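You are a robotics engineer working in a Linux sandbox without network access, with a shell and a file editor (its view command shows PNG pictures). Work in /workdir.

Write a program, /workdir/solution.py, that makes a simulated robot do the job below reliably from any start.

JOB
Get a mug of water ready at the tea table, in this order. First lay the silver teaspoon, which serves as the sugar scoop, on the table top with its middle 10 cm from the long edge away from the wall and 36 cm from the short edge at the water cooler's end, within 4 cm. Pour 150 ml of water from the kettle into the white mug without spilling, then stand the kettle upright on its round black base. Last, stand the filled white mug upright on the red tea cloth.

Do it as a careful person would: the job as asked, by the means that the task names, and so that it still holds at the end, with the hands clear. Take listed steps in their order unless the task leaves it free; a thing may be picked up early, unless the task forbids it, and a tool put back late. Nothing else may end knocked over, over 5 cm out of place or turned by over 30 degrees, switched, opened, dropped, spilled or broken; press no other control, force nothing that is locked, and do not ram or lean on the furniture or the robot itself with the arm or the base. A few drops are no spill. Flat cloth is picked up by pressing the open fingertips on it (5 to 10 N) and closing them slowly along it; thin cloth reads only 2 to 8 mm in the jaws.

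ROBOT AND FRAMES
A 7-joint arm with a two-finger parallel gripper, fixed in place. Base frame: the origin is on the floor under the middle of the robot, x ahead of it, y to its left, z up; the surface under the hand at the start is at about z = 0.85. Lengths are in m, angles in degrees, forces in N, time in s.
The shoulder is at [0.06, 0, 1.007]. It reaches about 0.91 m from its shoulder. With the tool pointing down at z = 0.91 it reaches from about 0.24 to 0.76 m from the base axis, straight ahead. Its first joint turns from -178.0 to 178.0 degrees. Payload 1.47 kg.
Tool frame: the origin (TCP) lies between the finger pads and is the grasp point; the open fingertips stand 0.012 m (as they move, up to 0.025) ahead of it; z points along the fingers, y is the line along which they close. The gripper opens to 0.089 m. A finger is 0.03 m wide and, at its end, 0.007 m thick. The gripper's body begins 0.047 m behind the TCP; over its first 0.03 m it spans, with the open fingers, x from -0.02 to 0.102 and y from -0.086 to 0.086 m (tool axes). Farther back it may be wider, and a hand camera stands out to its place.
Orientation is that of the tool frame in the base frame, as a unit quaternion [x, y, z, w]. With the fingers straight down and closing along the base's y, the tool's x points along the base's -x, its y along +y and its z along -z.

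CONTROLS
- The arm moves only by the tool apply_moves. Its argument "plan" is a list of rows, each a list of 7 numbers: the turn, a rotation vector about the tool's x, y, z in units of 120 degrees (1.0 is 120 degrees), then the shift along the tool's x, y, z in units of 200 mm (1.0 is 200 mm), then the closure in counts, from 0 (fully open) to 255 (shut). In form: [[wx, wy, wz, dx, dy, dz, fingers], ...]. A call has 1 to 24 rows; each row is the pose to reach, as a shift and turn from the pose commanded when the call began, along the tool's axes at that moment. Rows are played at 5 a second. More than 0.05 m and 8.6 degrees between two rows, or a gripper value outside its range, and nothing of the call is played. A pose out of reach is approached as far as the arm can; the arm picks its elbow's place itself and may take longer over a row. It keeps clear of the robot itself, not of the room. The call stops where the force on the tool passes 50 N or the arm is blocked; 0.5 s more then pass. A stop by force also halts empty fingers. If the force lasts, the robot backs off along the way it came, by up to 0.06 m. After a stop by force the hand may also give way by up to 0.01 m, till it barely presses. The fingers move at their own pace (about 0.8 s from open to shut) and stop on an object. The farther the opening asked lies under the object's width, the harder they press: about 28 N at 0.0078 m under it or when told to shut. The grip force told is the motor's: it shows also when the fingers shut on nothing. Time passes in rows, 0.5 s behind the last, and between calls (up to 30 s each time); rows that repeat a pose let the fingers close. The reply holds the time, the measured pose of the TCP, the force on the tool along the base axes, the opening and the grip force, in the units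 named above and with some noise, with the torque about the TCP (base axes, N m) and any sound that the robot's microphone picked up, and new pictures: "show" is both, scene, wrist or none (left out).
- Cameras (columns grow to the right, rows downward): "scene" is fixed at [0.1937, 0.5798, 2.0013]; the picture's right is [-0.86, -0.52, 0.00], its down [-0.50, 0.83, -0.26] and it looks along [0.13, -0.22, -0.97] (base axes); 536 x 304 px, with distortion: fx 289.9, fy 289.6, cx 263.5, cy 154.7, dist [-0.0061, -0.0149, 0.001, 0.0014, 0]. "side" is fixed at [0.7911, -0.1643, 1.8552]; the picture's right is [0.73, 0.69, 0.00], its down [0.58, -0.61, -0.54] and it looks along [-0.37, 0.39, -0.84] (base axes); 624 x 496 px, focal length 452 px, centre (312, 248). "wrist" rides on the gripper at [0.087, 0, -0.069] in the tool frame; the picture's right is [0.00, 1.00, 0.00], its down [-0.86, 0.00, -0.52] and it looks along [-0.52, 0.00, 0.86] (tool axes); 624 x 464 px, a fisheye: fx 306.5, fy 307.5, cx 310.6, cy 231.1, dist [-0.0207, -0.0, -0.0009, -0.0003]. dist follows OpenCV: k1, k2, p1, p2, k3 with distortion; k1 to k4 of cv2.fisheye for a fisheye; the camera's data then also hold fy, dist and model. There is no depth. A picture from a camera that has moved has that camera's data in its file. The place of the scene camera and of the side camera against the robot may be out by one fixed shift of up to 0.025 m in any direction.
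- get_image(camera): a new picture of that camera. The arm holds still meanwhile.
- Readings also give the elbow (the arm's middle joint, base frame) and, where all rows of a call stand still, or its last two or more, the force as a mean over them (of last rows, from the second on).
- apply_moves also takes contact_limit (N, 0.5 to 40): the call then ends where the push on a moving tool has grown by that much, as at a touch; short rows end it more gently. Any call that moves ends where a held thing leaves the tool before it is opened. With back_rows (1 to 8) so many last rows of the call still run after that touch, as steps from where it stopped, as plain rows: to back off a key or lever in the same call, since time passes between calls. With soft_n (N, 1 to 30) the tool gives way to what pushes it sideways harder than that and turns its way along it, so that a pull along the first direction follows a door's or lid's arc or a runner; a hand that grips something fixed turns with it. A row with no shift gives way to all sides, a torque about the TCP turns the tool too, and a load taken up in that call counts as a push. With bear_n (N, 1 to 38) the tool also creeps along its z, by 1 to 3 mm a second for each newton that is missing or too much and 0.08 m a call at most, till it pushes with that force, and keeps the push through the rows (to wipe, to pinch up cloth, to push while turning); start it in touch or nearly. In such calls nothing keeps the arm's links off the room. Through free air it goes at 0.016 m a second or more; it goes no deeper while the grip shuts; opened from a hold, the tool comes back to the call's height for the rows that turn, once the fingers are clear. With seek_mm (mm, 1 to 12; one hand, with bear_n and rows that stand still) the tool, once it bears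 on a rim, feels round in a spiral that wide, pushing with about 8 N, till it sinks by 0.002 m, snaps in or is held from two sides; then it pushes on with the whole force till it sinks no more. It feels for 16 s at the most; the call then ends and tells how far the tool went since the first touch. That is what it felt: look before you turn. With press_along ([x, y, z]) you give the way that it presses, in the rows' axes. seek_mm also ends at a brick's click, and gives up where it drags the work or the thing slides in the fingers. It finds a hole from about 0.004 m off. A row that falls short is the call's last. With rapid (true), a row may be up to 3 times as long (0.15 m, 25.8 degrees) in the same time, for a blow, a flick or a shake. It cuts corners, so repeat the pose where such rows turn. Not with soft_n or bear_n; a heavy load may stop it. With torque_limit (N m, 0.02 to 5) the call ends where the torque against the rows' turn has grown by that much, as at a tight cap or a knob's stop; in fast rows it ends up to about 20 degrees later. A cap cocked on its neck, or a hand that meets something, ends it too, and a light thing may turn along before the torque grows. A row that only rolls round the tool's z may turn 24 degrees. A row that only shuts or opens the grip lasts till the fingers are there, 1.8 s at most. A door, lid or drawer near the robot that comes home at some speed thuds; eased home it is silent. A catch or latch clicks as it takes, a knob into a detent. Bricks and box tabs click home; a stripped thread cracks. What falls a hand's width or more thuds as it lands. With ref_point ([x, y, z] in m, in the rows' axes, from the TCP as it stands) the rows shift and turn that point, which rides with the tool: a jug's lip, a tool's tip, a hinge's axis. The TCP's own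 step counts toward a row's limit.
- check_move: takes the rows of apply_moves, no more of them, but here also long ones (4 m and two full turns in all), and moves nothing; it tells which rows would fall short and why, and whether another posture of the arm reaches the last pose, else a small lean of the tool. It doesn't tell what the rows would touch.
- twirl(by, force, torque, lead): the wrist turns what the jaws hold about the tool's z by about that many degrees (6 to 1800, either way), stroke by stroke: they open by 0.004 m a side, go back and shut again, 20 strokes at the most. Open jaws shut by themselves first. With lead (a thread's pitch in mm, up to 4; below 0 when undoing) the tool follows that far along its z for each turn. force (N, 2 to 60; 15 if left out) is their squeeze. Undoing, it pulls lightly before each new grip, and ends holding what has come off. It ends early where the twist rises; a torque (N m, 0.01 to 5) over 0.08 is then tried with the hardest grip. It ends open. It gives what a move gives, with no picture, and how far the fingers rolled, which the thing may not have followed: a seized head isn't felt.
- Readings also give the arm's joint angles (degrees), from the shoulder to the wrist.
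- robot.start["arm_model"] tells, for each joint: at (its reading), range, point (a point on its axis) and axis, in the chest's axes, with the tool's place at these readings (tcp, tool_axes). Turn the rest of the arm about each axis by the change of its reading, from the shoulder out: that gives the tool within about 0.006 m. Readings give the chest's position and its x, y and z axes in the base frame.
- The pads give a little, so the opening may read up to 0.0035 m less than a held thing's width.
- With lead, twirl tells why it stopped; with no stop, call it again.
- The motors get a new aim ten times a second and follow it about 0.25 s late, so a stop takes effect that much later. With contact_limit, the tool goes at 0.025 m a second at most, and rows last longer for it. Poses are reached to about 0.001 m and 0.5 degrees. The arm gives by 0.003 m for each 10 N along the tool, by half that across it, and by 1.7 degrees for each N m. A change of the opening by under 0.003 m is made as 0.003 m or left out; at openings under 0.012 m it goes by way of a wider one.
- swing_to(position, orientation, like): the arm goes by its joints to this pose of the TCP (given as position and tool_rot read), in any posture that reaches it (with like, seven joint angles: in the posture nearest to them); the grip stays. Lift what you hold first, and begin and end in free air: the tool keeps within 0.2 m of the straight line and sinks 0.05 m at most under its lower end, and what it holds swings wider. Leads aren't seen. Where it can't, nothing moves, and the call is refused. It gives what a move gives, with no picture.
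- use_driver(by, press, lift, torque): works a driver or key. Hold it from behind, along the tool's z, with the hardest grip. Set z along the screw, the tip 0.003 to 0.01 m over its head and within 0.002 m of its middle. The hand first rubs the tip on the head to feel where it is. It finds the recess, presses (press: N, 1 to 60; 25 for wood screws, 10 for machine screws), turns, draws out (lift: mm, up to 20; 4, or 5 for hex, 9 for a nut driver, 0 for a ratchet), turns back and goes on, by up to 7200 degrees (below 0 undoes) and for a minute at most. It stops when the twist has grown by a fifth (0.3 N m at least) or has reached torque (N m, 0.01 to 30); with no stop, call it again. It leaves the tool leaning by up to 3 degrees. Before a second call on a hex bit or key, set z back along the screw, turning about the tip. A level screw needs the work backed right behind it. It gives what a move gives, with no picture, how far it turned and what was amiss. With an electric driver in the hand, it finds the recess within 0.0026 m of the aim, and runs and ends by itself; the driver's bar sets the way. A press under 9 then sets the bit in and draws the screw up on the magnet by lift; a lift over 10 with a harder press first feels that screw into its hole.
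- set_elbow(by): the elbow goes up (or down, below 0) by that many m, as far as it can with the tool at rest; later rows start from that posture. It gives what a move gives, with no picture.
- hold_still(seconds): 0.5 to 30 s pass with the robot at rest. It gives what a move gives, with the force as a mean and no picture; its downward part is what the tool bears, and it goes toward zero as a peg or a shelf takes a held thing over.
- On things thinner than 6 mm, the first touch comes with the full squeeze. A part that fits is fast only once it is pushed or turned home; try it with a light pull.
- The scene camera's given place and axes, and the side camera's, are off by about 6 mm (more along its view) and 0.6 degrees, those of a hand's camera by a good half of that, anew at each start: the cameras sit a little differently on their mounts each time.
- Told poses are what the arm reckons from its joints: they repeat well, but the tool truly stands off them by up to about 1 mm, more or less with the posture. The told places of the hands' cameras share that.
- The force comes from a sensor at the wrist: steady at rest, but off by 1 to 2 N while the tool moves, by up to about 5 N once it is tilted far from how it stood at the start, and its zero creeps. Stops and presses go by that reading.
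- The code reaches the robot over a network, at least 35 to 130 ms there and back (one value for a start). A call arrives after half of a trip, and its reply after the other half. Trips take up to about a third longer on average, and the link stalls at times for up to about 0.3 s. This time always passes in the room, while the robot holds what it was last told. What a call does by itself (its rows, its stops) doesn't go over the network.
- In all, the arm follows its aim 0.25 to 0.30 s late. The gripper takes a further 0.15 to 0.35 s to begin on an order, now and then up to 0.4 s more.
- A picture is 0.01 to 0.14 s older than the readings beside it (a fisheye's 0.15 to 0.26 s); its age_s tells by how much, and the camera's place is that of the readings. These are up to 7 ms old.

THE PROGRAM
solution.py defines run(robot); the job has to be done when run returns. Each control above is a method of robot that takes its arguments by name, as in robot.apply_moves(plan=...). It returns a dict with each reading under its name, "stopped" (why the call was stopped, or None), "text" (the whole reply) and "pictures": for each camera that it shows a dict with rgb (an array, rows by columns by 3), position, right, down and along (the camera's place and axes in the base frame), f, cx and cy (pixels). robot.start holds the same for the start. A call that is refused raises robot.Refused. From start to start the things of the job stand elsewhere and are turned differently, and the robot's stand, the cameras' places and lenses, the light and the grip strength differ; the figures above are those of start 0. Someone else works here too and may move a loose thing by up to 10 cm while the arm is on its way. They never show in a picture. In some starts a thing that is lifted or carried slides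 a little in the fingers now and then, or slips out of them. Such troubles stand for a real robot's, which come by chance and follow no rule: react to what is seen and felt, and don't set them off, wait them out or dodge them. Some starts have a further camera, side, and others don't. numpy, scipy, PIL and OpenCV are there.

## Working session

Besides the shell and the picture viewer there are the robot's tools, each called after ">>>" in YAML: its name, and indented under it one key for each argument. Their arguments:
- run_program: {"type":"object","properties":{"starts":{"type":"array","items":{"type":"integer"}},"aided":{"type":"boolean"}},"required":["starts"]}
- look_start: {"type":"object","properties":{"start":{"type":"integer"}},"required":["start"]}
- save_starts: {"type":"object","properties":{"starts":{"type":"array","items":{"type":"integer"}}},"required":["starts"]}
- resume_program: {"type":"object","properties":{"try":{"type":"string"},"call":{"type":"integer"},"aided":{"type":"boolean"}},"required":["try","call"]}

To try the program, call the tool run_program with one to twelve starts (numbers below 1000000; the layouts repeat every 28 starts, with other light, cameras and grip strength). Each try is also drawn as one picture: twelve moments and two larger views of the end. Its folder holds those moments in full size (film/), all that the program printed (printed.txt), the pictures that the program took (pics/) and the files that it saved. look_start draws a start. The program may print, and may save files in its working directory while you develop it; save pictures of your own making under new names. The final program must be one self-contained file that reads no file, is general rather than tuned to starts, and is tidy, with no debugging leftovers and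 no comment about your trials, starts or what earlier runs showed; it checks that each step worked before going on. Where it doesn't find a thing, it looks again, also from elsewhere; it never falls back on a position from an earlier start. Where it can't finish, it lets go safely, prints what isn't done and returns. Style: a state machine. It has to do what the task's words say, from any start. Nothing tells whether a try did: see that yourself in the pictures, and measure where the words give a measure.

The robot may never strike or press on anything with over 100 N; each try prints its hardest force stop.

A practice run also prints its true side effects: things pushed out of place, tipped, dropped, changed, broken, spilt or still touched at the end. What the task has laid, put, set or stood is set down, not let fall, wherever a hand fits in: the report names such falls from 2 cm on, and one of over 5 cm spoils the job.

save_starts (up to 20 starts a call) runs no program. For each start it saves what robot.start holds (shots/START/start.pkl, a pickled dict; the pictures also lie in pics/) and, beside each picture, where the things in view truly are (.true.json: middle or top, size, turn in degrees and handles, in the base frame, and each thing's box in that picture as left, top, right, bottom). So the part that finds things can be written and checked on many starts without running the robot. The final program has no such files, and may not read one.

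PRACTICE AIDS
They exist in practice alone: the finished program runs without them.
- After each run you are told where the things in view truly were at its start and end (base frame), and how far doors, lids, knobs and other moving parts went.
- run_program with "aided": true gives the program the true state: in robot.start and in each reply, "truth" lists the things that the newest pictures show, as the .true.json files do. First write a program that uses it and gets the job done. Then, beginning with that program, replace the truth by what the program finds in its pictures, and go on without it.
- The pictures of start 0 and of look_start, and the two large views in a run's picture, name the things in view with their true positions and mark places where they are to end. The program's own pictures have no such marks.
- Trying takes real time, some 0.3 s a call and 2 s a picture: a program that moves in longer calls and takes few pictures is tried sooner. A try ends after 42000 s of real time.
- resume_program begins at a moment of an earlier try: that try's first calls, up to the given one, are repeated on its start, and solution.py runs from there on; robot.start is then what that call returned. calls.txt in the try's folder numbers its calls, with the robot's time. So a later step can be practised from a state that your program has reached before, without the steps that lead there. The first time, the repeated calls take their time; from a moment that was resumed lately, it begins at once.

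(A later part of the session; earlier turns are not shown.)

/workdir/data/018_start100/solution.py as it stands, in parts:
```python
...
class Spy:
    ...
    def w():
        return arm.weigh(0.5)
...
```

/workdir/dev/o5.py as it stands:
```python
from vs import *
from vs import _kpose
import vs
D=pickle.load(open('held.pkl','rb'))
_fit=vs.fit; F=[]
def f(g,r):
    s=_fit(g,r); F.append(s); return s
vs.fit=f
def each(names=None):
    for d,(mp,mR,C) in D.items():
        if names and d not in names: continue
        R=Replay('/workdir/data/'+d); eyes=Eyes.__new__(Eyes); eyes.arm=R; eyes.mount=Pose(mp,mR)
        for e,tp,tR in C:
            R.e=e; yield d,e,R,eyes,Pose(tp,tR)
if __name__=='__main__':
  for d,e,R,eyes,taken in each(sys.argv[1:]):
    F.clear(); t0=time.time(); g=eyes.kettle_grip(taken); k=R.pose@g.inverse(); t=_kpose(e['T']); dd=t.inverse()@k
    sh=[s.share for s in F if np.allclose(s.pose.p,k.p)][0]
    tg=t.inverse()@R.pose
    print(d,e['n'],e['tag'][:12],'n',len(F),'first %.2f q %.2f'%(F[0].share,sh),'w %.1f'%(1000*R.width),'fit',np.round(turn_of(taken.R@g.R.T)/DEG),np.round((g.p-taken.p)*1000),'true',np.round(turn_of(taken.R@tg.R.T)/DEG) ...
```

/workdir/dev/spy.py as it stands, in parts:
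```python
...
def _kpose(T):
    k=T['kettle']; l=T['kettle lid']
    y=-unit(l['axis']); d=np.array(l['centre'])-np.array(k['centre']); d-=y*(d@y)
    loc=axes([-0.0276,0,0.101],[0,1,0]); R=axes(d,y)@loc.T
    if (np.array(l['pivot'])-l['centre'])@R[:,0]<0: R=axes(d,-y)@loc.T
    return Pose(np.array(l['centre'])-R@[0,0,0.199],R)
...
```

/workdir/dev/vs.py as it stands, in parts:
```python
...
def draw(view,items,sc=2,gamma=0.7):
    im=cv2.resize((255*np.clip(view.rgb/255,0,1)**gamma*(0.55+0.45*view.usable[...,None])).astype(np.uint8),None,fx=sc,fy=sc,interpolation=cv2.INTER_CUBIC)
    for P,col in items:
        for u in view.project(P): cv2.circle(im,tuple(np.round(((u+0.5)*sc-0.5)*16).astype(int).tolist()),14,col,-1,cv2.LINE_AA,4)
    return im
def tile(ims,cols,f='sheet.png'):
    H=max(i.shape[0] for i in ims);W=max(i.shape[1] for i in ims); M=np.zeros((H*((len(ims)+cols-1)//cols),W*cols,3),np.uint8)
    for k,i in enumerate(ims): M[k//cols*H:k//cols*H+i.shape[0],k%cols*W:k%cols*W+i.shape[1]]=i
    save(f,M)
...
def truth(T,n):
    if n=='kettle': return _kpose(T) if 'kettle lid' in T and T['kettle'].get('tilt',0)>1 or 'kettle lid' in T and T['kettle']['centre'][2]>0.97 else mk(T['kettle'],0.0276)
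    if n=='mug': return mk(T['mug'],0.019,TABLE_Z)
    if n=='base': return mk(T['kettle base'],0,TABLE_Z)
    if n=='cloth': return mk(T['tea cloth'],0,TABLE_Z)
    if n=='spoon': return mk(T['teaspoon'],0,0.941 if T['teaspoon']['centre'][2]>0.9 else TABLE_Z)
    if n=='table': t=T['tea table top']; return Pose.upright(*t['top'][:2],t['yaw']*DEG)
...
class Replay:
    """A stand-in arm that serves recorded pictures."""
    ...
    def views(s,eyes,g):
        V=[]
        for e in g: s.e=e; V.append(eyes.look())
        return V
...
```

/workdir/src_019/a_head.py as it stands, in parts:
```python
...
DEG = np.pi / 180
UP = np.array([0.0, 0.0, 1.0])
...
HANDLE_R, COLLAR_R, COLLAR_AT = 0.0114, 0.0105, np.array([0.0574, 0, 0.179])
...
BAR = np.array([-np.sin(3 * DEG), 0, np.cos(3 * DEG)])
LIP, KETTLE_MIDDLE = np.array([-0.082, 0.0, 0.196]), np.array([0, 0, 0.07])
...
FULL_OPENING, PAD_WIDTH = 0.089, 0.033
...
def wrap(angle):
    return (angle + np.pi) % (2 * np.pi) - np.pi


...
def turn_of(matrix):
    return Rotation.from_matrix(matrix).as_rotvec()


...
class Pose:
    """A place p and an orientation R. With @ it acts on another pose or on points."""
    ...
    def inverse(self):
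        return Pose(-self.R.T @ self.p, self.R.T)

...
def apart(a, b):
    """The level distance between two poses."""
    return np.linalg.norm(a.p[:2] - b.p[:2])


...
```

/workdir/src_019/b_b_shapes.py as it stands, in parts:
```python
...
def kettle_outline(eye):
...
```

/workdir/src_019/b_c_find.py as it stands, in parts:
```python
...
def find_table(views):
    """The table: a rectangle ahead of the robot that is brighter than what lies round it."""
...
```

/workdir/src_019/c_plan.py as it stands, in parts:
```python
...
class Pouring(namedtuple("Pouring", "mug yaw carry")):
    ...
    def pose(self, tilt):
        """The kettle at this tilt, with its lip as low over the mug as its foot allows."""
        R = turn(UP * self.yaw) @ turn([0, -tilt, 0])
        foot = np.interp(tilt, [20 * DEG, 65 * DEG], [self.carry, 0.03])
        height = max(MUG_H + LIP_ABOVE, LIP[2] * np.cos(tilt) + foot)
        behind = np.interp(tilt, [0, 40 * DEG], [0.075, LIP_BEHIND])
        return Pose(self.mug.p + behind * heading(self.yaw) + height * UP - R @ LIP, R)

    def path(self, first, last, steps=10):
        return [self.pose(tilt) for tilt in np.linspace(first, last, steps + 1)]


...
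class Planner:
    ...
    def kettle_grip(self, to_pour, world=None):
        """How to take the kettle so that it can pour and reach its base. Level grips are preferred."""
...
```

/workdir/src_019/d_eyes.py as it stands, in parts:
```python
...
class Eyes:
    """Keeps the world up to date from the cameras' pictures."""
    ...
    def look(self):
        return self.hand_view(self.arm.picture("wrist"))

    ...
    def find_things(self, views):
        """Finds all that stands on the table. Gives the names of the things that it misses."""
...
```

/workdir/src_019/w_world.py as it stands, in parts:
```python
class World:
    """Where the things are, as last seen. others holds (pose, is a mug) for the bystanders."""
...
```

```bash
cd /workdir/dev; export OMP_NUM_THREADS=1 OPENBLAS_NUM_THREADS=1; cat > o6.py <<'E'
from o5 import *
from vs import _kpose
want=[a.split(':') for a in sys.argv[1:]]; ims=[]
for d,e,R,eyes,taken in each([w[0] for w in want]):
    if [d,str(e['n'])] not in want: continue
    g=eyes.kettle_grip(taken); k=R.pose@g.inverse(); t=_kpose(e['T']); v=eyes.look()
    im=draw(v,[(p@kettle_outline(p.inverse()@v.pose.p)[0],c) for p,c in((k,(255,0,255)),(t,(0,255,0)))],1,0.5); cv2.putText(im,d+' %d'%e['n'],(5,20),0,.6,(255,255,0),1); ims.append(im)
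tile(ims,3)
E
python3 o6.py 018_start84:68 018_start86:69 019_start121:46 019_start124:52 019_start124:115 019_start127:46 019_start127:75 019_start128:47 019_start128:50; grep -E "start(128|127|121|84) " o5.txt
```

```text
018_start84 41 take_kettle: n 1 first 0.65 q 0.65 w 32.9 fit [ -0. -17.  -1.] [-0. -1.  0.] true [  2. -16.  -1.] [-1. -2.  0.] lip [-2.  0. -4.] foot [ 2. -6. -2.] 
018_start84 44 pour:held n 1 first 0.68 q 0.68 w 32.9 fit [  0. -17.   1.] [-1.  1. -1.] true [  2. -16.   1.] [-0.  1. -0.] lip [-1.  2. -2.] foot [ 3. -5. -1.] 
018_start84 47 pour:held n 1 first 0.65 q 0.65 w 24.0 fit [-0. -2.  3.] [-1.  1.  3.] true [ 3. -2.  3.] [-1.  1.  3.] lip [-0.  3.  1.] foot [-1. -7.  1.] 
018_start84 50 pour:held n 1 first 0.63 q 0.63 w 22.8 fit [-0.  1.  4.] [-0.  1.  4.] true [3. 0. 3.] [-1.  1.  3.] lip [0. 3. 1.] foot [-2. -7.  0.] 
018_start84 68 pour:held n 50 first 0.20 q 0.42 w 23.2 fit [-14.   3.  24.] [-0.  1. -1.] true [ 8. -2. 15.] [1. 7. 2.] lip [13.  4. 33.] foot [-11. -58.  34.] <<<
018_start84 73 seat_kettle: n 50 first 0.18 q 0.52 w 26.0 fit [17. -8. 10.] [-0.  1.  1.] true [20. -8. 10.] [-1.  1. -2.] lip [1. 2. 1.] foot [-3. -7. -0.] 
019_start121 40 take_kettle: n 1 first 0.62 q 0.62 w 29.7 fit [  0. -11.  -1.] [ 1. -1. -1.] true [  1. -12.  -1.] [-0.  0. -0.] lip [0. 0. 3.] foot [-2. -2.  2.] 
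019_start121 43 take_kettle: n 1 first 0.68 q 0.68 w 30.5 fit [  0. -13.  -1.] [ 1. -0. -1.] true [  1. -13.  -1.] [-0. -0. -0.] lip [-0.  2.  2.] foot [-2. -0.  2.] 
019_start121 46 pour:held n 50 first 0.30 q 0.40 w 41.7 fit [-11. -31.   4.] [ 0.  0. -0.] true [  2. -27.   2.] [-1. -1. -4.] lip [ -4.  -6. -15.] foot [  9. -40.  -7.] <<<
019_start121 50 pour:held n 50 first 0.33 q 0.65 w 30.0 fit [ -3. -12.  14.] [-1. -0. -1.] true [ -1. -13.  14.] [-1. -3. -1.] lip [0. 1. 4.] foot [-4. -7.  3.] 
019_start121 53 pour:held n 50 first 0.13 q 0.53 w 22.4 fit [ 0.  0. 17.] [-1. -1.  3.] true [ 4. -0. 18.] [-2. -4.  3.] lip [0. 3. 4.] foot [-4. -9.  3.] 
019_start121 74 pour:held n 50 first 0.40 q 0.43 w 26.0 fit [ 1. -5.  6.] [ 1. -1.  2.] true [ 4. -7.  7.] [-1. -4.  1.] lip [-0.  3.  4.] foot [ -5. -11.   3.] 
019_start121 78 seat_kettle: n 50 first 0.32 q 0.62 w 29.1 fit [  4. -12.  13.] [ 0. -2.  0.] true [  6. -13.  14.] [-2. -4.  0.] lip [-1.  2.  3.] foot [-4. -4.  2.] 
019_start127 40 take_kettle: n 1 first 0.65 q 0.65 w 24.7 fit [-2. -3.  3.] [-0.  0. -1.] true [-3. -4.  3.] [-0.  0. -0.] lip [ 1. -2.  4.] foot [-2.  1.  3.] 
019_start127 43 take_kettle: n 1 first 0.68 q 0.68 w 25.1 fit [-3. -4.  5.] [-0.  0. -2.] true [-3. -4.  4.] [-0. -0. -0.] lip [ 0. -2.  3.] foot [-1. -0.  3.] 
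019_start127 46 pour:held n 50 first 0.30 q 0.50 w 27.0 fit [-14.  -7.   6.] [ 1.  1. -0.] true [-4. -7.  4.] [-1. -3.  0.] lip [-1. -3.  2.] foot [ -2. -32.   4.] <<<
019_start127 49 pour:held n 50 first 0.40 q 0.63 w 22.8 fit [-8.  1.  8.] [-1. -3.  0.] true [-8. -0.  8.] [-1. -3.  1.] lip [0. 0. 2.] foot [-1.  2.  2.] 
019_start127 52 pour:held n 50 first 0.42 q 0.70 w 22.8 fit [-7.  1.  8.] [-1. -3.  1.] true [-8.  1.  8.] [-1. -3.  2.] lip [0. 2. 2.] foot [-1.  3.  1.] 
019_start127 71 pour:held n 50 first 0.52 q 0.52 w 23.2 fit [-1. -1.  2.] [-1.  0. -2.] true [-5. -0.  9.] [-2. -7.  4.] lip [-1. 13.  2.] foot [ 4. 19.  4.] <<<
019_start127 75 seat_kettle: n 50 first 0.20 q 0.37 w 24.7 fit [-17.  -2.  14.] [ 0. -1.  0.] true [-4. -3. 12.] [ -2. -11.   4.] lip [-1. -5. 10.] foot [ -7. -45.  12.] <<<
019_start128 38 take_kettle: n 1 first 0.67 q 0.67 w 27.5 fit [ 2. -8.  2.] [-3. -1.  2.] true [-0. -9.  1.] [-3. -1.  2.] lip [ 1. -4.  3.] foot [-2.  4.  2.] 
019_start128 41 take_kettle: n 1 first 0.67 q 0.67 w 27.9 fit [ 2. -9.  1.] [-3. -1.  2.] true [-1. -9.  1.] [-3. -1.  2.] lip [ 0. -2.  1.] foot [-1.  6.  1.] 
019_start128 44 pour:held n 1 first 0.65 q 0.65 w 27.9 fit [ 2. -9.  1.] [-3. -2.  1.] true [-0. -9.  1.] [-3. -1.  2.] lip [ 1. -2.  3.] foot [-2.  6.  2.] 
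019_start128 47 pour:held n 50 first 0.27 q 0.33 w 22.9 fit [15.  2. -7.] [-1. -1.  0.] true [-1. -0. -0.] [-3. -2.  3.] lip [ 0.  8. 11.] foot [-3. 51. 14.] <<<
019_start128 50 pour:held n 50 first 0.20 q 0.39 w 22.5 fit [ 24.   4. -18.] [-0. -0. -0.] true [-0.  0.  0.] [-3. -3.  3.] lip [ 7. 31. 23.] foot [ 2. 88. 30.] <<<
019_start128 69 pour:held n 50 first 0.52 q 0.52 w 22.9 fit [ 1. -0. -1.] [-3. -1.  3.] true [-0.  0. -1.] [-3. -1.  4.] lip [-0. -1. -1.] foot [ 1.  3. -0.] 
019_start128 73 seat_kettle: n 1 first 0.62 q 0.62 w 22.9 fit [ 1. -0. -0.] [-3. -1.  3.] true [-0. -0. -0.] [-3. -1.  4.] lip [-1. -1.  0.] foot [0. 3. 0.] 
```

View /workdir/dev/sheet.png

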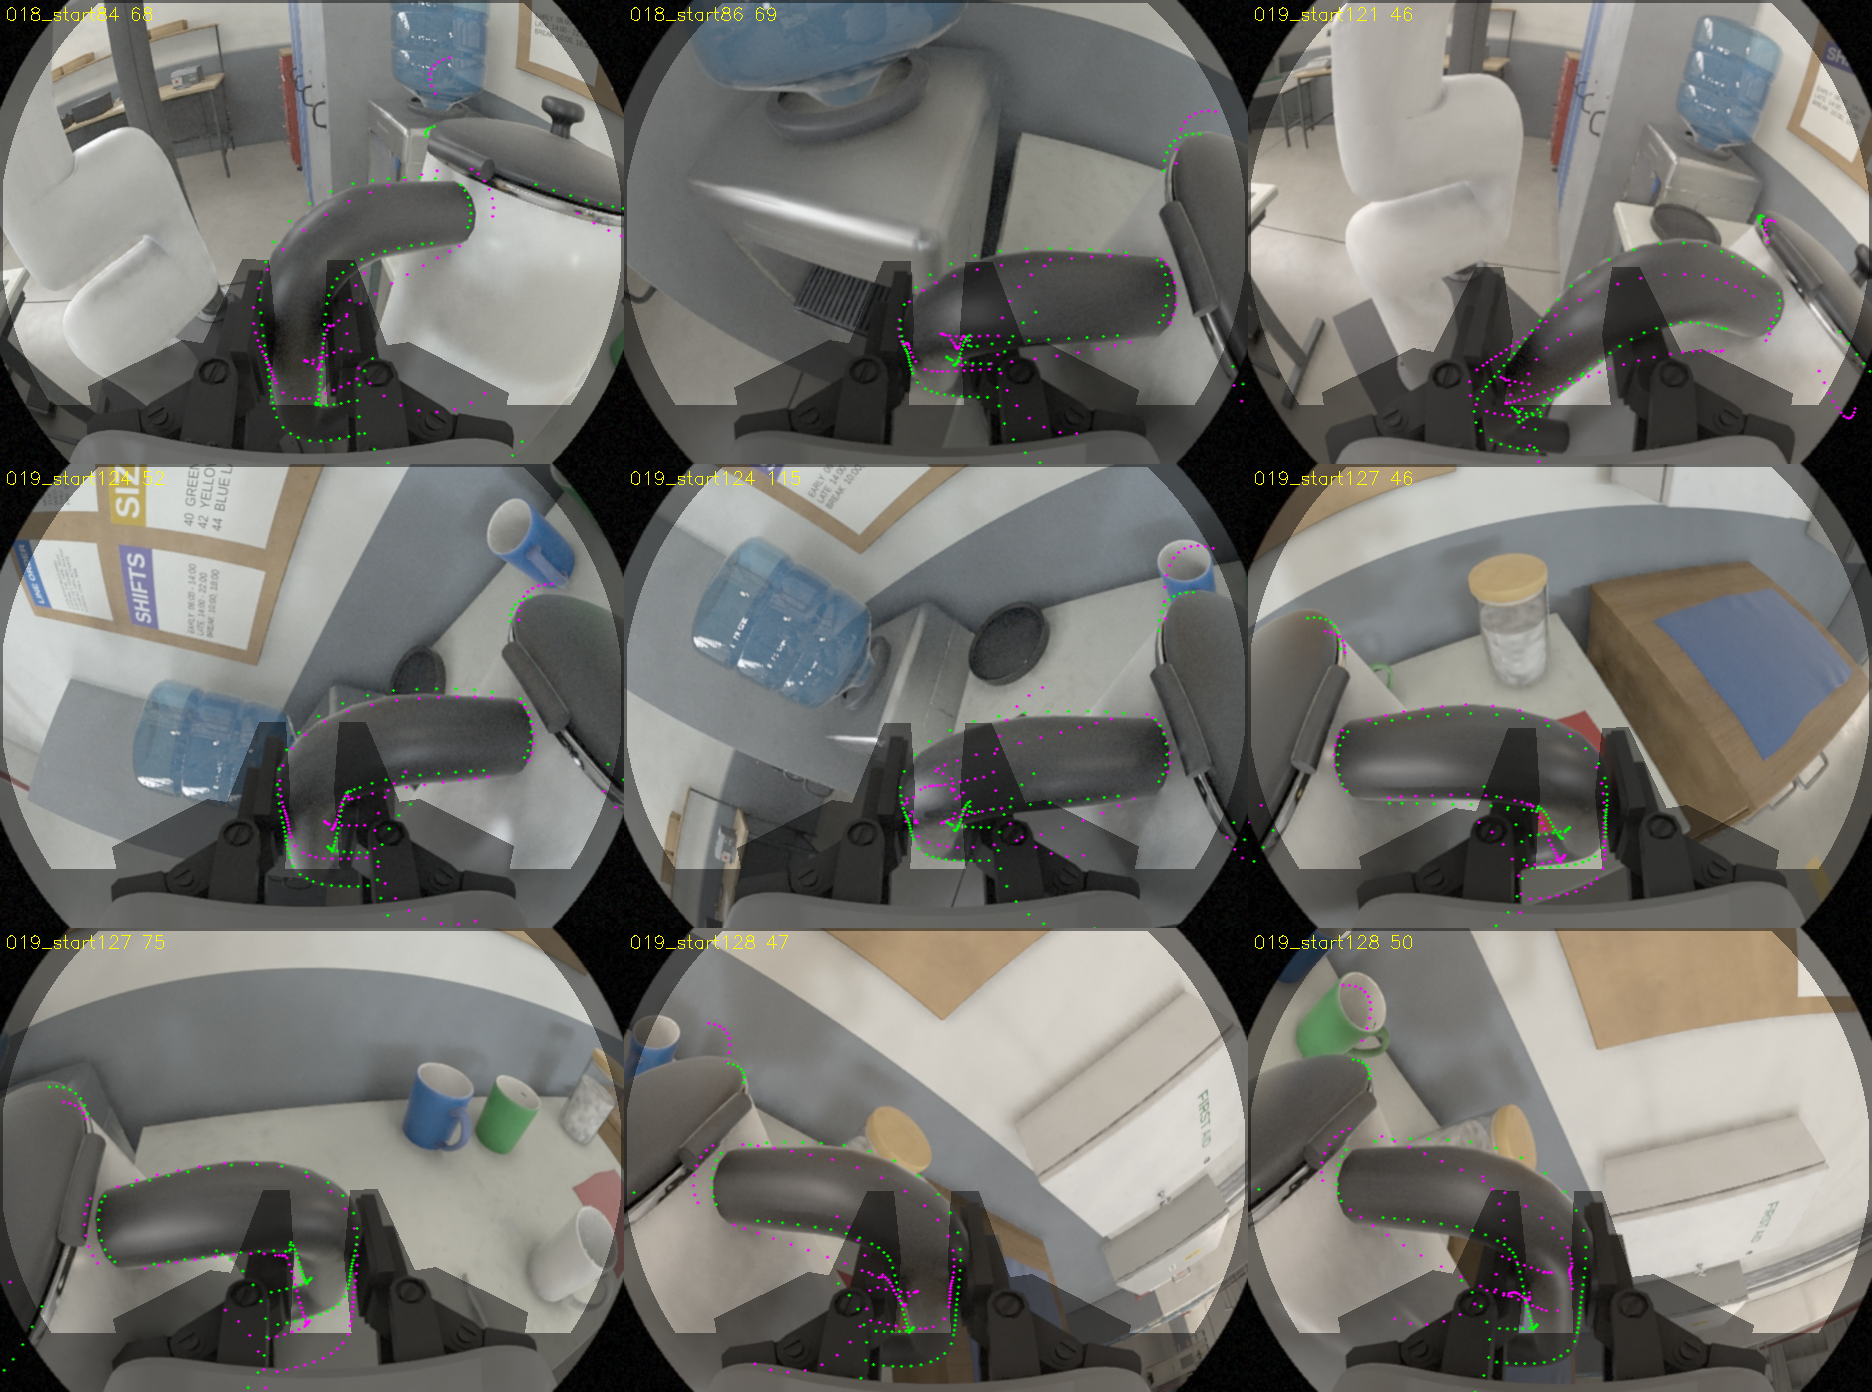

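```bash
cd /workdir/dev; export OMP_NUM_THREADS=1 OPENBLAS_NUM_THREADS=1; cat > o7.py <<'E'
from o5 import *
from vs import _kpose
A=[];prev=None
for d,e,R,eyes,taken in each():
    t=_kpose(e['T']); tg=t.inverse()@R.pose
    # kettle motion about the taken grip point, in the kettle's frame
    m=tg@taken.inverse(); m=m.inverse()   # kettle now in the frame of kettle as taken (tool fixed)
    piv=Pose(taken.p); rel=piv.inverse()@(taken@tg.inverse())@piv
    lever=np.cross(KETTLE_MIDDLE-taken.p,-UP@R.pose.R@taken.R.T)[1]
    slant=np.sign(lever*taken.R[0,1])*max(R.width-2*HANDLE_R,0)/PAD_WIDTH
    true_slant=t.R@BAR@R.pose.R[:,1]
    x=np.r_[rel.p*1000,turn_of(rel.R)/DEG]; key=(d,tuple(taken.p))
    dx=x-prev[1] if prev and prev[0]==key else x*np.nan; prev=(key,x)
    A.append(np.r_[x,dx,slant/DEG,true_slant/DEG,R.width*1000,t.tilt/DEG])
    if np.nanmax(np.abs(np.r_[dx[[3,5]],0]))>4 or np.abs(x[:3]).max()>6: print(d,e['n'],e['tag'][:10],x.round(),dx.round(),'slant %.0f %.0f w %.1f tilt %.0f'%tuple(A[-1][-4:]))
A=np.array(A); np.set_printoptions(suppress=True,linewidth=150)
for p in(0,5,50,95,100): print(p,np.nanpercentile(A[:,:12],p,axis=0).round(1), np.percentile(A[:,12]-A[:,13],p).round(1))
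E
python3 o7.py
```

```text
018_start106 63 pour:held [ 1. -2. -3.  2. -3.  4.] [ 0. -3.  0.  0. -3.  5.] slant 2 2 w 24.0 tilt 6
018_start84 68 pour:held [ 1. -7. -3.  8. -2. 15.] [ 0. -6.  0.  5. -2. 12.] slant 1 1 w 23.2 tilt 9
018_start84 73 seat_kettl [ 1. -2.  1. 20. -8. 10.] [-0.  5.  4. 11. -6. -5.] slant 6 6 w 26.0 tilt 7
018_start85 45 recover:he [  1.   0.   3.   3. -22.   6.] [ -1.   0.   3.   1. -10.   7.] slant 24 21 w 36.4 tilt 10
018_start85 70 pour:held [  1.  -1.   1.   3. -20.   5.] [-1. -1.  2.  2. -7.  5.] slant 20 19 w 34.3 tilt 8
018_start85 73 pour:held [ 2. -2. -2.  7. -6. 10.] [ 1. -1. -3.  5. 14.  6.] slant 5 5 w 25.5 tilt 37
018_start96 63 pour:held [ 1. -6. -2.  4. -6.  1.] [-0. -4.  1. -2. -6. -2.] slant 5 6 w 25.8 tilt 7
019_start121 50 pour:held [  1.   3.   1.  -1. -13.  14.] [ 2.  2. -3. -3. 14. 12.] slant 13 13 w 30.0 tilt 30
019_start121 53 pour:held [ 0.  4. -3.  4. -0. 18.] [-0.  1. -4.  5. 13.  4.] slant 0 -1 w 22.4 tilt 59
019_start121 74 pour:held [ 0.  4. -1.  4. -7.  7.] [  0.  -0.   2.   1.  -6. -11.] slant 6 6 w 26.0 tilt 8
019_start121 78 seat_kettl [  1.   4.   0.   6. -13.  14.] [ 0.  0.  1.  1. -6.  7.] slant 11 12 w 29.1 tilt 10
019_start124 69 pour:held [ 2.  0. -3. -3.  0.  4.] [ 1. -0. -0. -5. -0.  6.] slant 0 0 w 22.8 tilt 5
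019_start127 49 pour:held [ 1.  3. -1. -8. -0.  8.] [ 0.  0. -1. -4.  7.  5.] slant -0 -0 w 22.8 tilt 44
019_start127 71 pour:held [ 1.  6. -4. -5. -0.  9.] [-0.  3. -2.  3. -1.  0.] slant -1 -0 w 23.2 tilt 2
019_start127 75 seat_kettl [ 0. 11. -4. -4. -3. 12.] [-0.  5.  0.  1. -3.  3.] slant -3 -3 w 24.7 tilt 4
019_start132 43 take_kettl [  0.  -0.   1.   2. -19.   3.] [ 0. -2.  1.  1. -4.  4.] slant 19 18 w 33.8 tilt 6
019_start132 49 pour:held [ 0.  0. -4.  5. -4.  6.] [ 1.  0. -5.  1. 15.  4.] slant 3 3 w 24.7 tilt 34
019_start132 70 pour:held [ 0. -2. -2.  5. -9.  2.] [-0. -2.  1. -0. -8. -4.] slant 9 8 w 27.7 tilt 9
019_start132 74 seat_kettl [ -0.  -1.  -1.   6. -16.   8.] [-1.  0.  1.  1. -7.  6.] slant 16 15 w 31.9 tilt 9
019_start133 75 seat_kettl [  1.  -1.  -0.   4. -13.   6.] [-0. -2.  1.  2. -7.  5.] slant 13 13 w 30.1 tilt 9
0 [ -1.6  -6.8  -4.4  -8.4 -27.4  -8.   -1.7  -6.   -5.3  -4.6 -13.9 -10.8] -1.0
5 [ -1.1  -1.7  -4.   -4.5 -16.   -3.8  -0.8  -2.   -3.5  -1.4  -7.2  -2.5] -0.7
50 [ 0.7  0.4 -1.5  1.2 -6.1 -0.1 -0.  -0.   0.   0.1 -0.4  0.1] 0.0
95 [ 2.8  3.   1.2  7.3  0.6  9.3  0.7  1.7  2.2  2.8 13.5  5.2] 1.2
100 [ 3.3 11.   4.2 19.5  0.8 18.   2.   5.   4.  11.4 15.4 12.2] 6.4
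```

```bash
cd /workdir/dev; export OMP_NUM_THREADS=1 OPENBLAS_NUM_THREADS=1; cat > o8.py <<'E'
from vs import *
import vs
# replay all surveys, print shares for each thing
names=('find_kettle','find_base','find_spoon','find_cloth','find_mugs'); LOG={}
def wrapf(n):
    f=getattr(vs,n)
    def g(*a,**k):
        r=f(*a,**k); LOG[n]=(r,a[0]); return r
    setattr(vs,n,g)
for n in names: wrapf(n)
def surveys(R):
    G=[];g=[];last=-9
    for e in R.P:
        if e['tag'].startswith('survey') and e['cam']=='wrist':
            if len(g)==3 or (g and e['n']-last>7): G.append(g); g=[]
            g.append(e); last=e['n']
    return G+[g]
show=[a for a in sys.argv[1:] if ':' in a]; ims=[]
for d in dict.fromkeys(a.split(':')[0] for a in sys.argv[1:]):
    if not os.path.exists('/workdir/data/'+d+'/log.pkl'): continue
    R=Replay('/workdir/data/'+d); w=World(); eyes=Eyes(R,None,w); eyes.find_table([])
    for g in surveys(R):
        V=R.views(eyes,g); LOG.clear(); S=[e for e in R.P if e['cam']=='scene']; R.scene=S[min(1,len(S)-1)]
        if not w.complete: eyes.find_table(V)
        miss=eyes.find_things(V); T=g[-1]['T']; out=''
        for n in('kettle','base','spoon'):
            if 'find_'+n in LOG:
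                r=LOG['find_'+n][0]; t=truth(T,n); out+=' %s %.2f@%.0f/%.0f'%(n,r.share,1000*apart(r.pose,t),(n!='base')*wrap(r.pose.yaw-t.yaw)/DEG)
        t=w.mug; out+=' mugs '+' '.join('%.2f%s'%(m.share,'W' if wh else '') for m,wh in LOG['find_mugs'][0] if m.share>.35)
        print(d,g[0]['n'],len(g),out,'MISS %s'%miss if miss else '',flush=True)
        if '%s:%d'%(d,g[0]['n']) in show:
            k=LOG['find_kettle'][0].pose; t=truth(T,'kettle')
            ims+=[draw(v,[(p@kettle_outline(p.inverse()@v.pose.p)[0],c) for p,c in((k,(255,0,255)),(t,(0,255,0)))],1,0.6) for v in LOG['find_mugs'][1][:0]+V]
if ims: tile(ims,3)
E
(python3 o8.py $(cd ../data; ls -d 018_*) > o8a.txt &  python3 o8.py $(cd ../data; ls -d 019_*) > o8b.txt; wait); cat o8a.txt o8b.txt
```

```text
018_start100 4 3  kettle 0.75@3/2 base 0.92@4/-0 spoon 0.79@4/-1 mugs 0.79 0.82 0.81W 
018_start100 24 3  kettle 0.79@2/1 base 0.97@2/-0 spoon 0.86@1/-0 mugs 0.94W 0.86 0.88 
018_start100 81 3  kettle 0.76@1/1 spoon 0.83@5/2 mugs 0.84 0.97W 0.86 
018_start106 4 3  kettle 0.77@1/0 base 0.96@4/-0 spoon 0.83@1/0 mugs 0.87 0.77W 0.76 
018_start106 24 3  kettle 0.78@2/0 base 0.99@1/-0 spoon 0.90@1/-0 mugs 0.86W 0.79 0.78 0.36 
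018_start106 73 3  kettle 0.76@2/-1 spoon 0.85@3/1 mugs 0.89W 0.81 0.77 
018_start106 134 3  kettle 0.73@2/-2 spoon 0.89@1/-0 mugs 0.79W 0.83 0.80 
018_start108 4 3  kettle 0.81@6/-0 base 0.98@6/0 spoon 0.87@6/2 mugs 0.95 0.86 0.80W 0.42W 0.37W 
018_start108 24 3  kettle 0.86@4/-0 base 0.99@3/0 spoon 0.90@7/1 mugs 0.98W 0.90 0.96 0.41W 0.35W 0.45W 
018_start108 75 3  kettle 0.70@4/-0 spoon 0.94@3/1 mugs 0.96W 0.96 0.92 0.40 
018_start108 140 3  kettle 0.68@4/-0 spoon 0.89@3/1 mugs 0.97 0.92 0.94W 0.42W 
018_start108 146 3  kettle 0.72@4/-0 spoon 0.92@6/1 mugs 0.94 0.97W 0.92 0.39W 
018_start108 163 3  kettle 0.70@4/-0 spoon 0.90@3/0 mugs 0.95W 0.97 0.90 
018_start110 4 3  kettle 0.70@2/1 base 0.98@2/0 spoon 0.87@3/-0 mugs 0.89 0.88 0.84W 0.36W 
018_start110 34 3  kettle 0.81@3/1 base 0.89@2/0 spoon 0.91@3/-0 mugs 0.86 0.90 0.81W 
018_start110 53 3  kettle 0.81@3/0 base 0.92@2/0 spoon 0.92@3/0 mugs 0.88 0.95 0.94W 
018_start110 104 3  kettle 0.68@2/2 spoon 0.91@4/-1 mugs 0.86 0.86 0.90W 
018_start110 169 3  kettle 0.71@1/2 spoon 0.90@4/0 mugs 0.83 0.87 0.92W 
018_start110 190 3  kettle 0.70@2/1 spoon 0.88@6/0 mugs 0.84 0.90 0.95W 
018_start110 212 3  kettle 0.71@1/2 spoon 0.91@3/-0 mugs 0.84 0.88 0.93W 
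018_start84 4 3  kettle 0.82@1/-0 base 0.97@2/0 spoon 0.92@1/0 mugs 0.94 0.96 0.82W 
018_start84 24 3  kettle 0.78@2/-1 base 0.96@2/0 spoon 0.92@1/-1 mugs 0.96W 0.94 0.98 0.48W 0.37W 
018_start84 81 3  kettle 0.66@2/0 spoon 0.95@1/-1 mugs 0.96W 0.97 0.97 
018_start84 142 3  kettle 0.66@2/-0 spoon 0.94@2/-1 mugs 0.95 0.96W 0.96 
018_start85 4 3  kettle 0.84@1/-0 base 0.99@1/0 spoon 0.83@2/1 mugs 0.99 0.94 0.84W 0.43W 
018_start85 24 3  kettle 0.85@2/-0 base 0.96@1/0 spoon 0.94@4/-0 mugs 0.99 0.97W 0.95 0.40W 
018_start85 52 3  kettle 0.92@2/-0 base 0.98@1/0 spoon 0.93@2/-0 mugs 0.96W 0.99 0.93 0.44W 
018_start86 4 2  kettle 0.84@4/-0 base 0.99@4/0 spoon 0.87@3/-1 mugs 0.93 0.87 0.87W 0.40W 
018_start86 24 3  kettle 0.83@3/-1 base 0.98@3/0 spoon 0.94@2/1 mugs 0.96W 0.95 0.95 
018_start91 4 3  kettle 0.77@3/-0 base 0.95@1/0 spoon 0.78@7/-0 mugs 0.85 0.90 0.87W 
018_start91 24 3  kettle 0.76@4/-0 base 0.95@1/0 spoon 0.92@3/0 mugs 0.96W 0.86 0.90 
018_start91 77 3  kettle 0.72@3/-1 spoon 0.93@3/0 mugs 0.96W 0.86 0.88 
018_start91 140 3  kettle 0.71@4/-1 spoon 0.87@3/0 mugs 0.91W 0.85 0.86 
018_start93 4 3  kettle 0.82@3/-0 base 0.96@4/0 spoon 0.87@2/1 mugs 0.96 0.98 0.81W 
018_start93 24 3  kettle 0.82@3/-0 base 0.97@3/0 spoon 0.91@2/-1 mugs 0.96W 0.95 0.97 0.39W 0.37W 
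018_start93 83 3  kettle 0.70@3/-1 spoon 0.93@2/-1 mugs 0.94W 0.97 0.96 0.38W 
018_start96 4 3  kettle 0.78@1/-1 base 0.88@2/0 spoon 0.79@4/0 mugs 0.95 0.93 0.78W 0.38W 
018_start96 24 3  kettle 0.81@2/-1 base 0.90@1/0 spoon 0.87@2/-1 mugs 0.92 0.96W 0.99 
018_start96 72 3  kettle 0.36@531/-48 base 0.88@2/0 spoon 0.89@4/-1 mugs 0.90 0.92 0.68W MISS {'kettle'}
018_start96 80 1  kettle 0.57@514/-47 base 0.17@540/0 spoon 0.71@4/1 mugs 0.92 0.89 0.75W MISS {'cloth', 'base'}
018_start97 4 3  kettle 0.78@2/-1 base 0.99@1/-0 spoon 0.84@2/1 mugs 0.92 0.97 0.88W 0.37W 0.36W 
018_start97 24 3  kettle 0.77@4/-1 base 0.97@1/-0 spoon 0.89@3/-0 mugs 0.98 0.92W 0.98 
018_start97 34 3  kettle 0.78@4/-1 base 0.98@1/-0 spoon 0.91@4/1 mugs 0.92W 0.96 0.96 
018_start97 53 3  kettle 0.60@3/1 base 0.98@1/-0 spoon 0.86@2/-0 mugs 0.93W 0.98 0.96 0.36W 
018_start97 74 3  kettle 0.60@3/1 base 0.97@2/-0 spoon 0.88@5/-0 mugs 0.99 0.94 0.94W 0.38W 
019_start114 4 3  kettle 0.80@1/-0 base 0.98@2/0 spoon 0.81@1/-0 mugs 0.91 0.81W 0.95 
019_start114 24 3  kettle 0.81@4/-0 base 0.96@3/0 spoon 0.95@3/-0 mugs 0.94W 0.98 0.95 
019_start114 84 3  kettle 0.71@2/0 base 0.97@4/0 spoon 0.95@3/-0 mugs 0.98W 0.95 0.96 0.40W 
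019_start114 117 3  kettle 0.51@9/-17 base 0.62@3/0 spoon 0.94@3/-0 mugs 0.97W 0.96 0.97 0.38W MISS {'kettle'}
019_start114 123 3  kettle 0.56@11/-15 spoon 0.90@7/-1 mugs 0.94W 0.97 0.98 0.36W 
019_start114 141 3  kettle 0.53@10/-19 base 0.60@3/0 spoon 0.94@3/-1 mugs 0.98 0.98 0.96W 0.40W MISS {'kettle'}
019_start114 147 3  kettle 0.49@11/-15 base 0.29@327/0 spoon 0.94@3/-1 mugs 0.98 0.94W 0.98 MISS {'base', 'kettle'}
019_start114 153 3  kettle 0.50@6/-18 base 0.60@2/0 spoon 0.92@2/-0 mugs 0.92W 0.95 0.91 MISS {'kettle'}
019_start119 4 3  kettle 0.79@3/0 base 0.96@2/0 spoon 0.83@3/1 mugs 0.92 0.94 0.82W 0.43W 
019_start119 24 3  kettle 0.80@3/0 base 0.97@1/0 spoon 0.98@3/1 mugs 0.94W 0.87 0.93 0.39W 
019_start119 82 3  kettle 0.65@3/0 spoon 0.92@3/0 mugs 0.93W 0.88 0.89 
019_start119 102 3  kettle 0.66@4/0 spoon 0.92@3/-0 mugs 0.89W 0.85 0.92 
019_start121 4 3  kettle 0.83@3/-0 base 0.98@3/0 spoon 0.86@3/-1 mugs 0.86 0.94 0.82W 
019_start121 24 3  kettle 0.80@3/-0 base 0.96@3/0 spoon 0.92@2/-0 mugs 0.94W 0.89 0.95 0.36W 
019_start121 85 3  kettle 0.66@4/-1 spoon 0.93@3/1 mugs 0.89W 0.91 0.90 
019_start121 103 3  kettle 0.65@4/-1 spoon 0.88@2/0 mugs 0.90W 0.91 0.92 
019_start124 4 3  kettle 0.82@1/-0 base 0.93@3/0 spoon 0.84@1/-0 mugs 0.99 0.90 0.82W 0.38W 
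019_start124 24 3  kettle 0.79@1/-0 base 0.90@1/0 spoon 0.85@2/1 mugs 0.95W 0.98 0.92 0.39W 
019_start124 83 3  kettle 0.77@3/-2 spoon 0.87@0/0 mugs 0.92W 0.91 0.95 0.42W 
019_start124 92 3  kettle 0.75@4/-2 spoon 0.90@1/0 mugs 0.94W 0.93 0.94 
019_start124 151 3  kettle 0.73@2/-1 spoon 0.95@0/0 mugs 0.92 0.90W 0.92 0.42W 
019_start124 168 3  kettle 0.76@2/-1 spoon 0.86@2/1 mugs 0.94 0.94 0.87W 
019_start125 4 3  kettle 0.82@3/-1 base 0.97@1/-0 mugs 0.89 0.94 MISS {'spoon', 'mug'}
019_start125 12 2  kettle 0.72@5/-1 base 0.99@2/-0 spoon 0.86@1/-0 mugs 0.84 0.89 0.83W 
019_start125 30 3  kettle 0.73@3/-1 base 0.97@1/-0 spoon 0.87@0/-0 mugs 0.93 0.86 0.92W 
019_start125 40 3  kettle 0.78@3/-1 base 0.98@2/-0 spoon 0.88@1/-0 mugs 0.92 0.92 0.93W 
019_start125 58 3  kettle 0.72@2/-0 base 0.74@3/-0 spoon 0.86@1/-1 mugs 0.92 0.88 0.92W 
019_start125 120 3  kettle 0.71@1/1 spoon 0.77@6/-0 mugs 0.88 0.89 0.89W 
019_start125 138 3  kettle 0.75@1/1 spoon 0.90@1/-1 mugs 0.81W 0.88 0.85 
019_start127 4 3  kettle 0.79@3/-0 base 0.97@3/0 spoon 0.84@3/1 mugs 0.86 0.89W 0.89 
019_start127 24 3  kettle 0.76@1/-0 base 0.90@2/0 spoon 0.93@2/-0 mugs 0.96W 0.89 0.92 
019_start127 86 3  kettle 0.62@2/1 spoon 0.92@2/0 mugs 0.90 0.93W 0.89 
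019_start127 104 3  kettle 0.65@3/1 spoon 0.86@7/0 mugs 0.87W 0.87 0.88 
019_start128 4 3  kettle 0.79@2/1 base 0.95@3/-0 spoon 0.81@2/0 mugs 0.92 0.91 0.85W 
019_start128 24 3  kettle 0.81@2/1 base 0.94@2/-0 spoon 0.89@1/-0 mugs 0.95W 0.97 0.94 
019_start128 84 3  kettle 0.77@2/1 spoon 0.90@1/-1 mugs 0.93W 0.92 0.97 
019_start128 103 3  kettle 0.79@2/1 spoon 0.91@4/1 mugs 0.93 0.91W 0.95 
019_start130 4 3  kettle 0.75@2/-0 base 1.00@1/0 spoon 0.75@1/-1 mugs 0.89 0.85 0.80W 0.37W 
019_start130 26 3  kettle 0.77@3/-0 base 0.98@2/0 spoon 0.92@1/1 mugs 0.92W 0.88 0.81 0.39W 
019_start130 84 3  kettle 0.58@3/-0 spoon 0.92@5/1 mugs 0.91W 0.87 0.80 
019_start130 106 3  kettle 0.59@2/-0 spoon 0.86@5/1 mugs 0.85W 0.85 0.82 
019_start132 4 3  kettle 0.82@4/-0 base 0.99@3/-0 spoon 0.88@3/1 mugs 0.94 0.84W 0.96 0.35W 
019_start132 24 3  kettle 0.81@4/-0 base 0.98@2/-0 spoon 0.88@2/-0 mugs 0.94W 0.94 0.95 0.43W 
019_start132 81 3  kettle 0.67@3/-1 spoon 0.87@1/0 mugs 0.94W 0.96 0.90 0.38W 
019_start132 99 3  kettle 0.66@3/-1 spoon 0.86@2/-1 mugs 0.93W 0.94 0.92 0.43W 
019_start133 4 3  kettle 0.82@3/-0 base 0.99@3/-0 spoon 0.89@1/1 mugs 0.89 0.97 0.83W 
019_start133 24 3  kettle 0.79@3/-0 base 0.97@2/-0 spoon 0.92@2/2 mugs 0.97 0.97W 0.91 0.40W 
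019_start133 82 3  kettle 0.68@3/-1 spoon 0.91@2/0 mugs 0.92W 0.91 0.94 
019_start133 102 3  kettle 0.66@3/-1 spoon 0.94@2/2 mugs 0.97W 0.94 0.96 0.48W 
019_start136 4 3  kettle 0.76@4/-0 base 0.90@5/0 spoon 0.79@4/-0 mugs 0.86 0.85 0.81W 
019_start136 24 3  kettle 0.82@4/-0 base 0.99@3/0 spoon 0.90@6/0 mugs 0.85 0.91W 0.82 0.40W 0.36W 0.40W 
019_start136 83 3  kettle 0.62@4/-1 spoon 0.92@4/0 mugs 0.92W 0.83 0.88 
019_start136 101 3  kettle 0.66@4/-1 spoon 0.93@2/-0 mugs 0.87W 0.88 0.82 
019_start138 4 3  kettle 0.74@1/1 base 0.99@3/0 spoon 0.90@2/0 mugs 0.85 0.93 0.85W 0.44W 
019_start138 34 3  kettle 0.79@2/0 base 0.94@2/0 spoon 0.91@2/-0 mugs 0.93 0.96 0.83W 
019_start138 53 3  kettle 0.82@1/0 base 0.92@3/0 spoon 0.92@3/-0 mugs 0.93 0.93 0.94W 
019_start138 113 3  kettle 0.70@2/1 spoon 0.92@3/-0 mugs 0.88 0.86 0.93W 
019_start138 131 3  kettle 0.74@2/1 spoon 0.89@3/-1 mugs 0.94W 0.89 0.89 
```

```bash
cd /workdir/dev; export OMP_NUM_THREADS=1 OPENBLAS_NUM_THREADS=1; python3 o8.py 019_start114:117 019_start125:4 019_start130:84 >/dev/null
```

```text
(no output)
```

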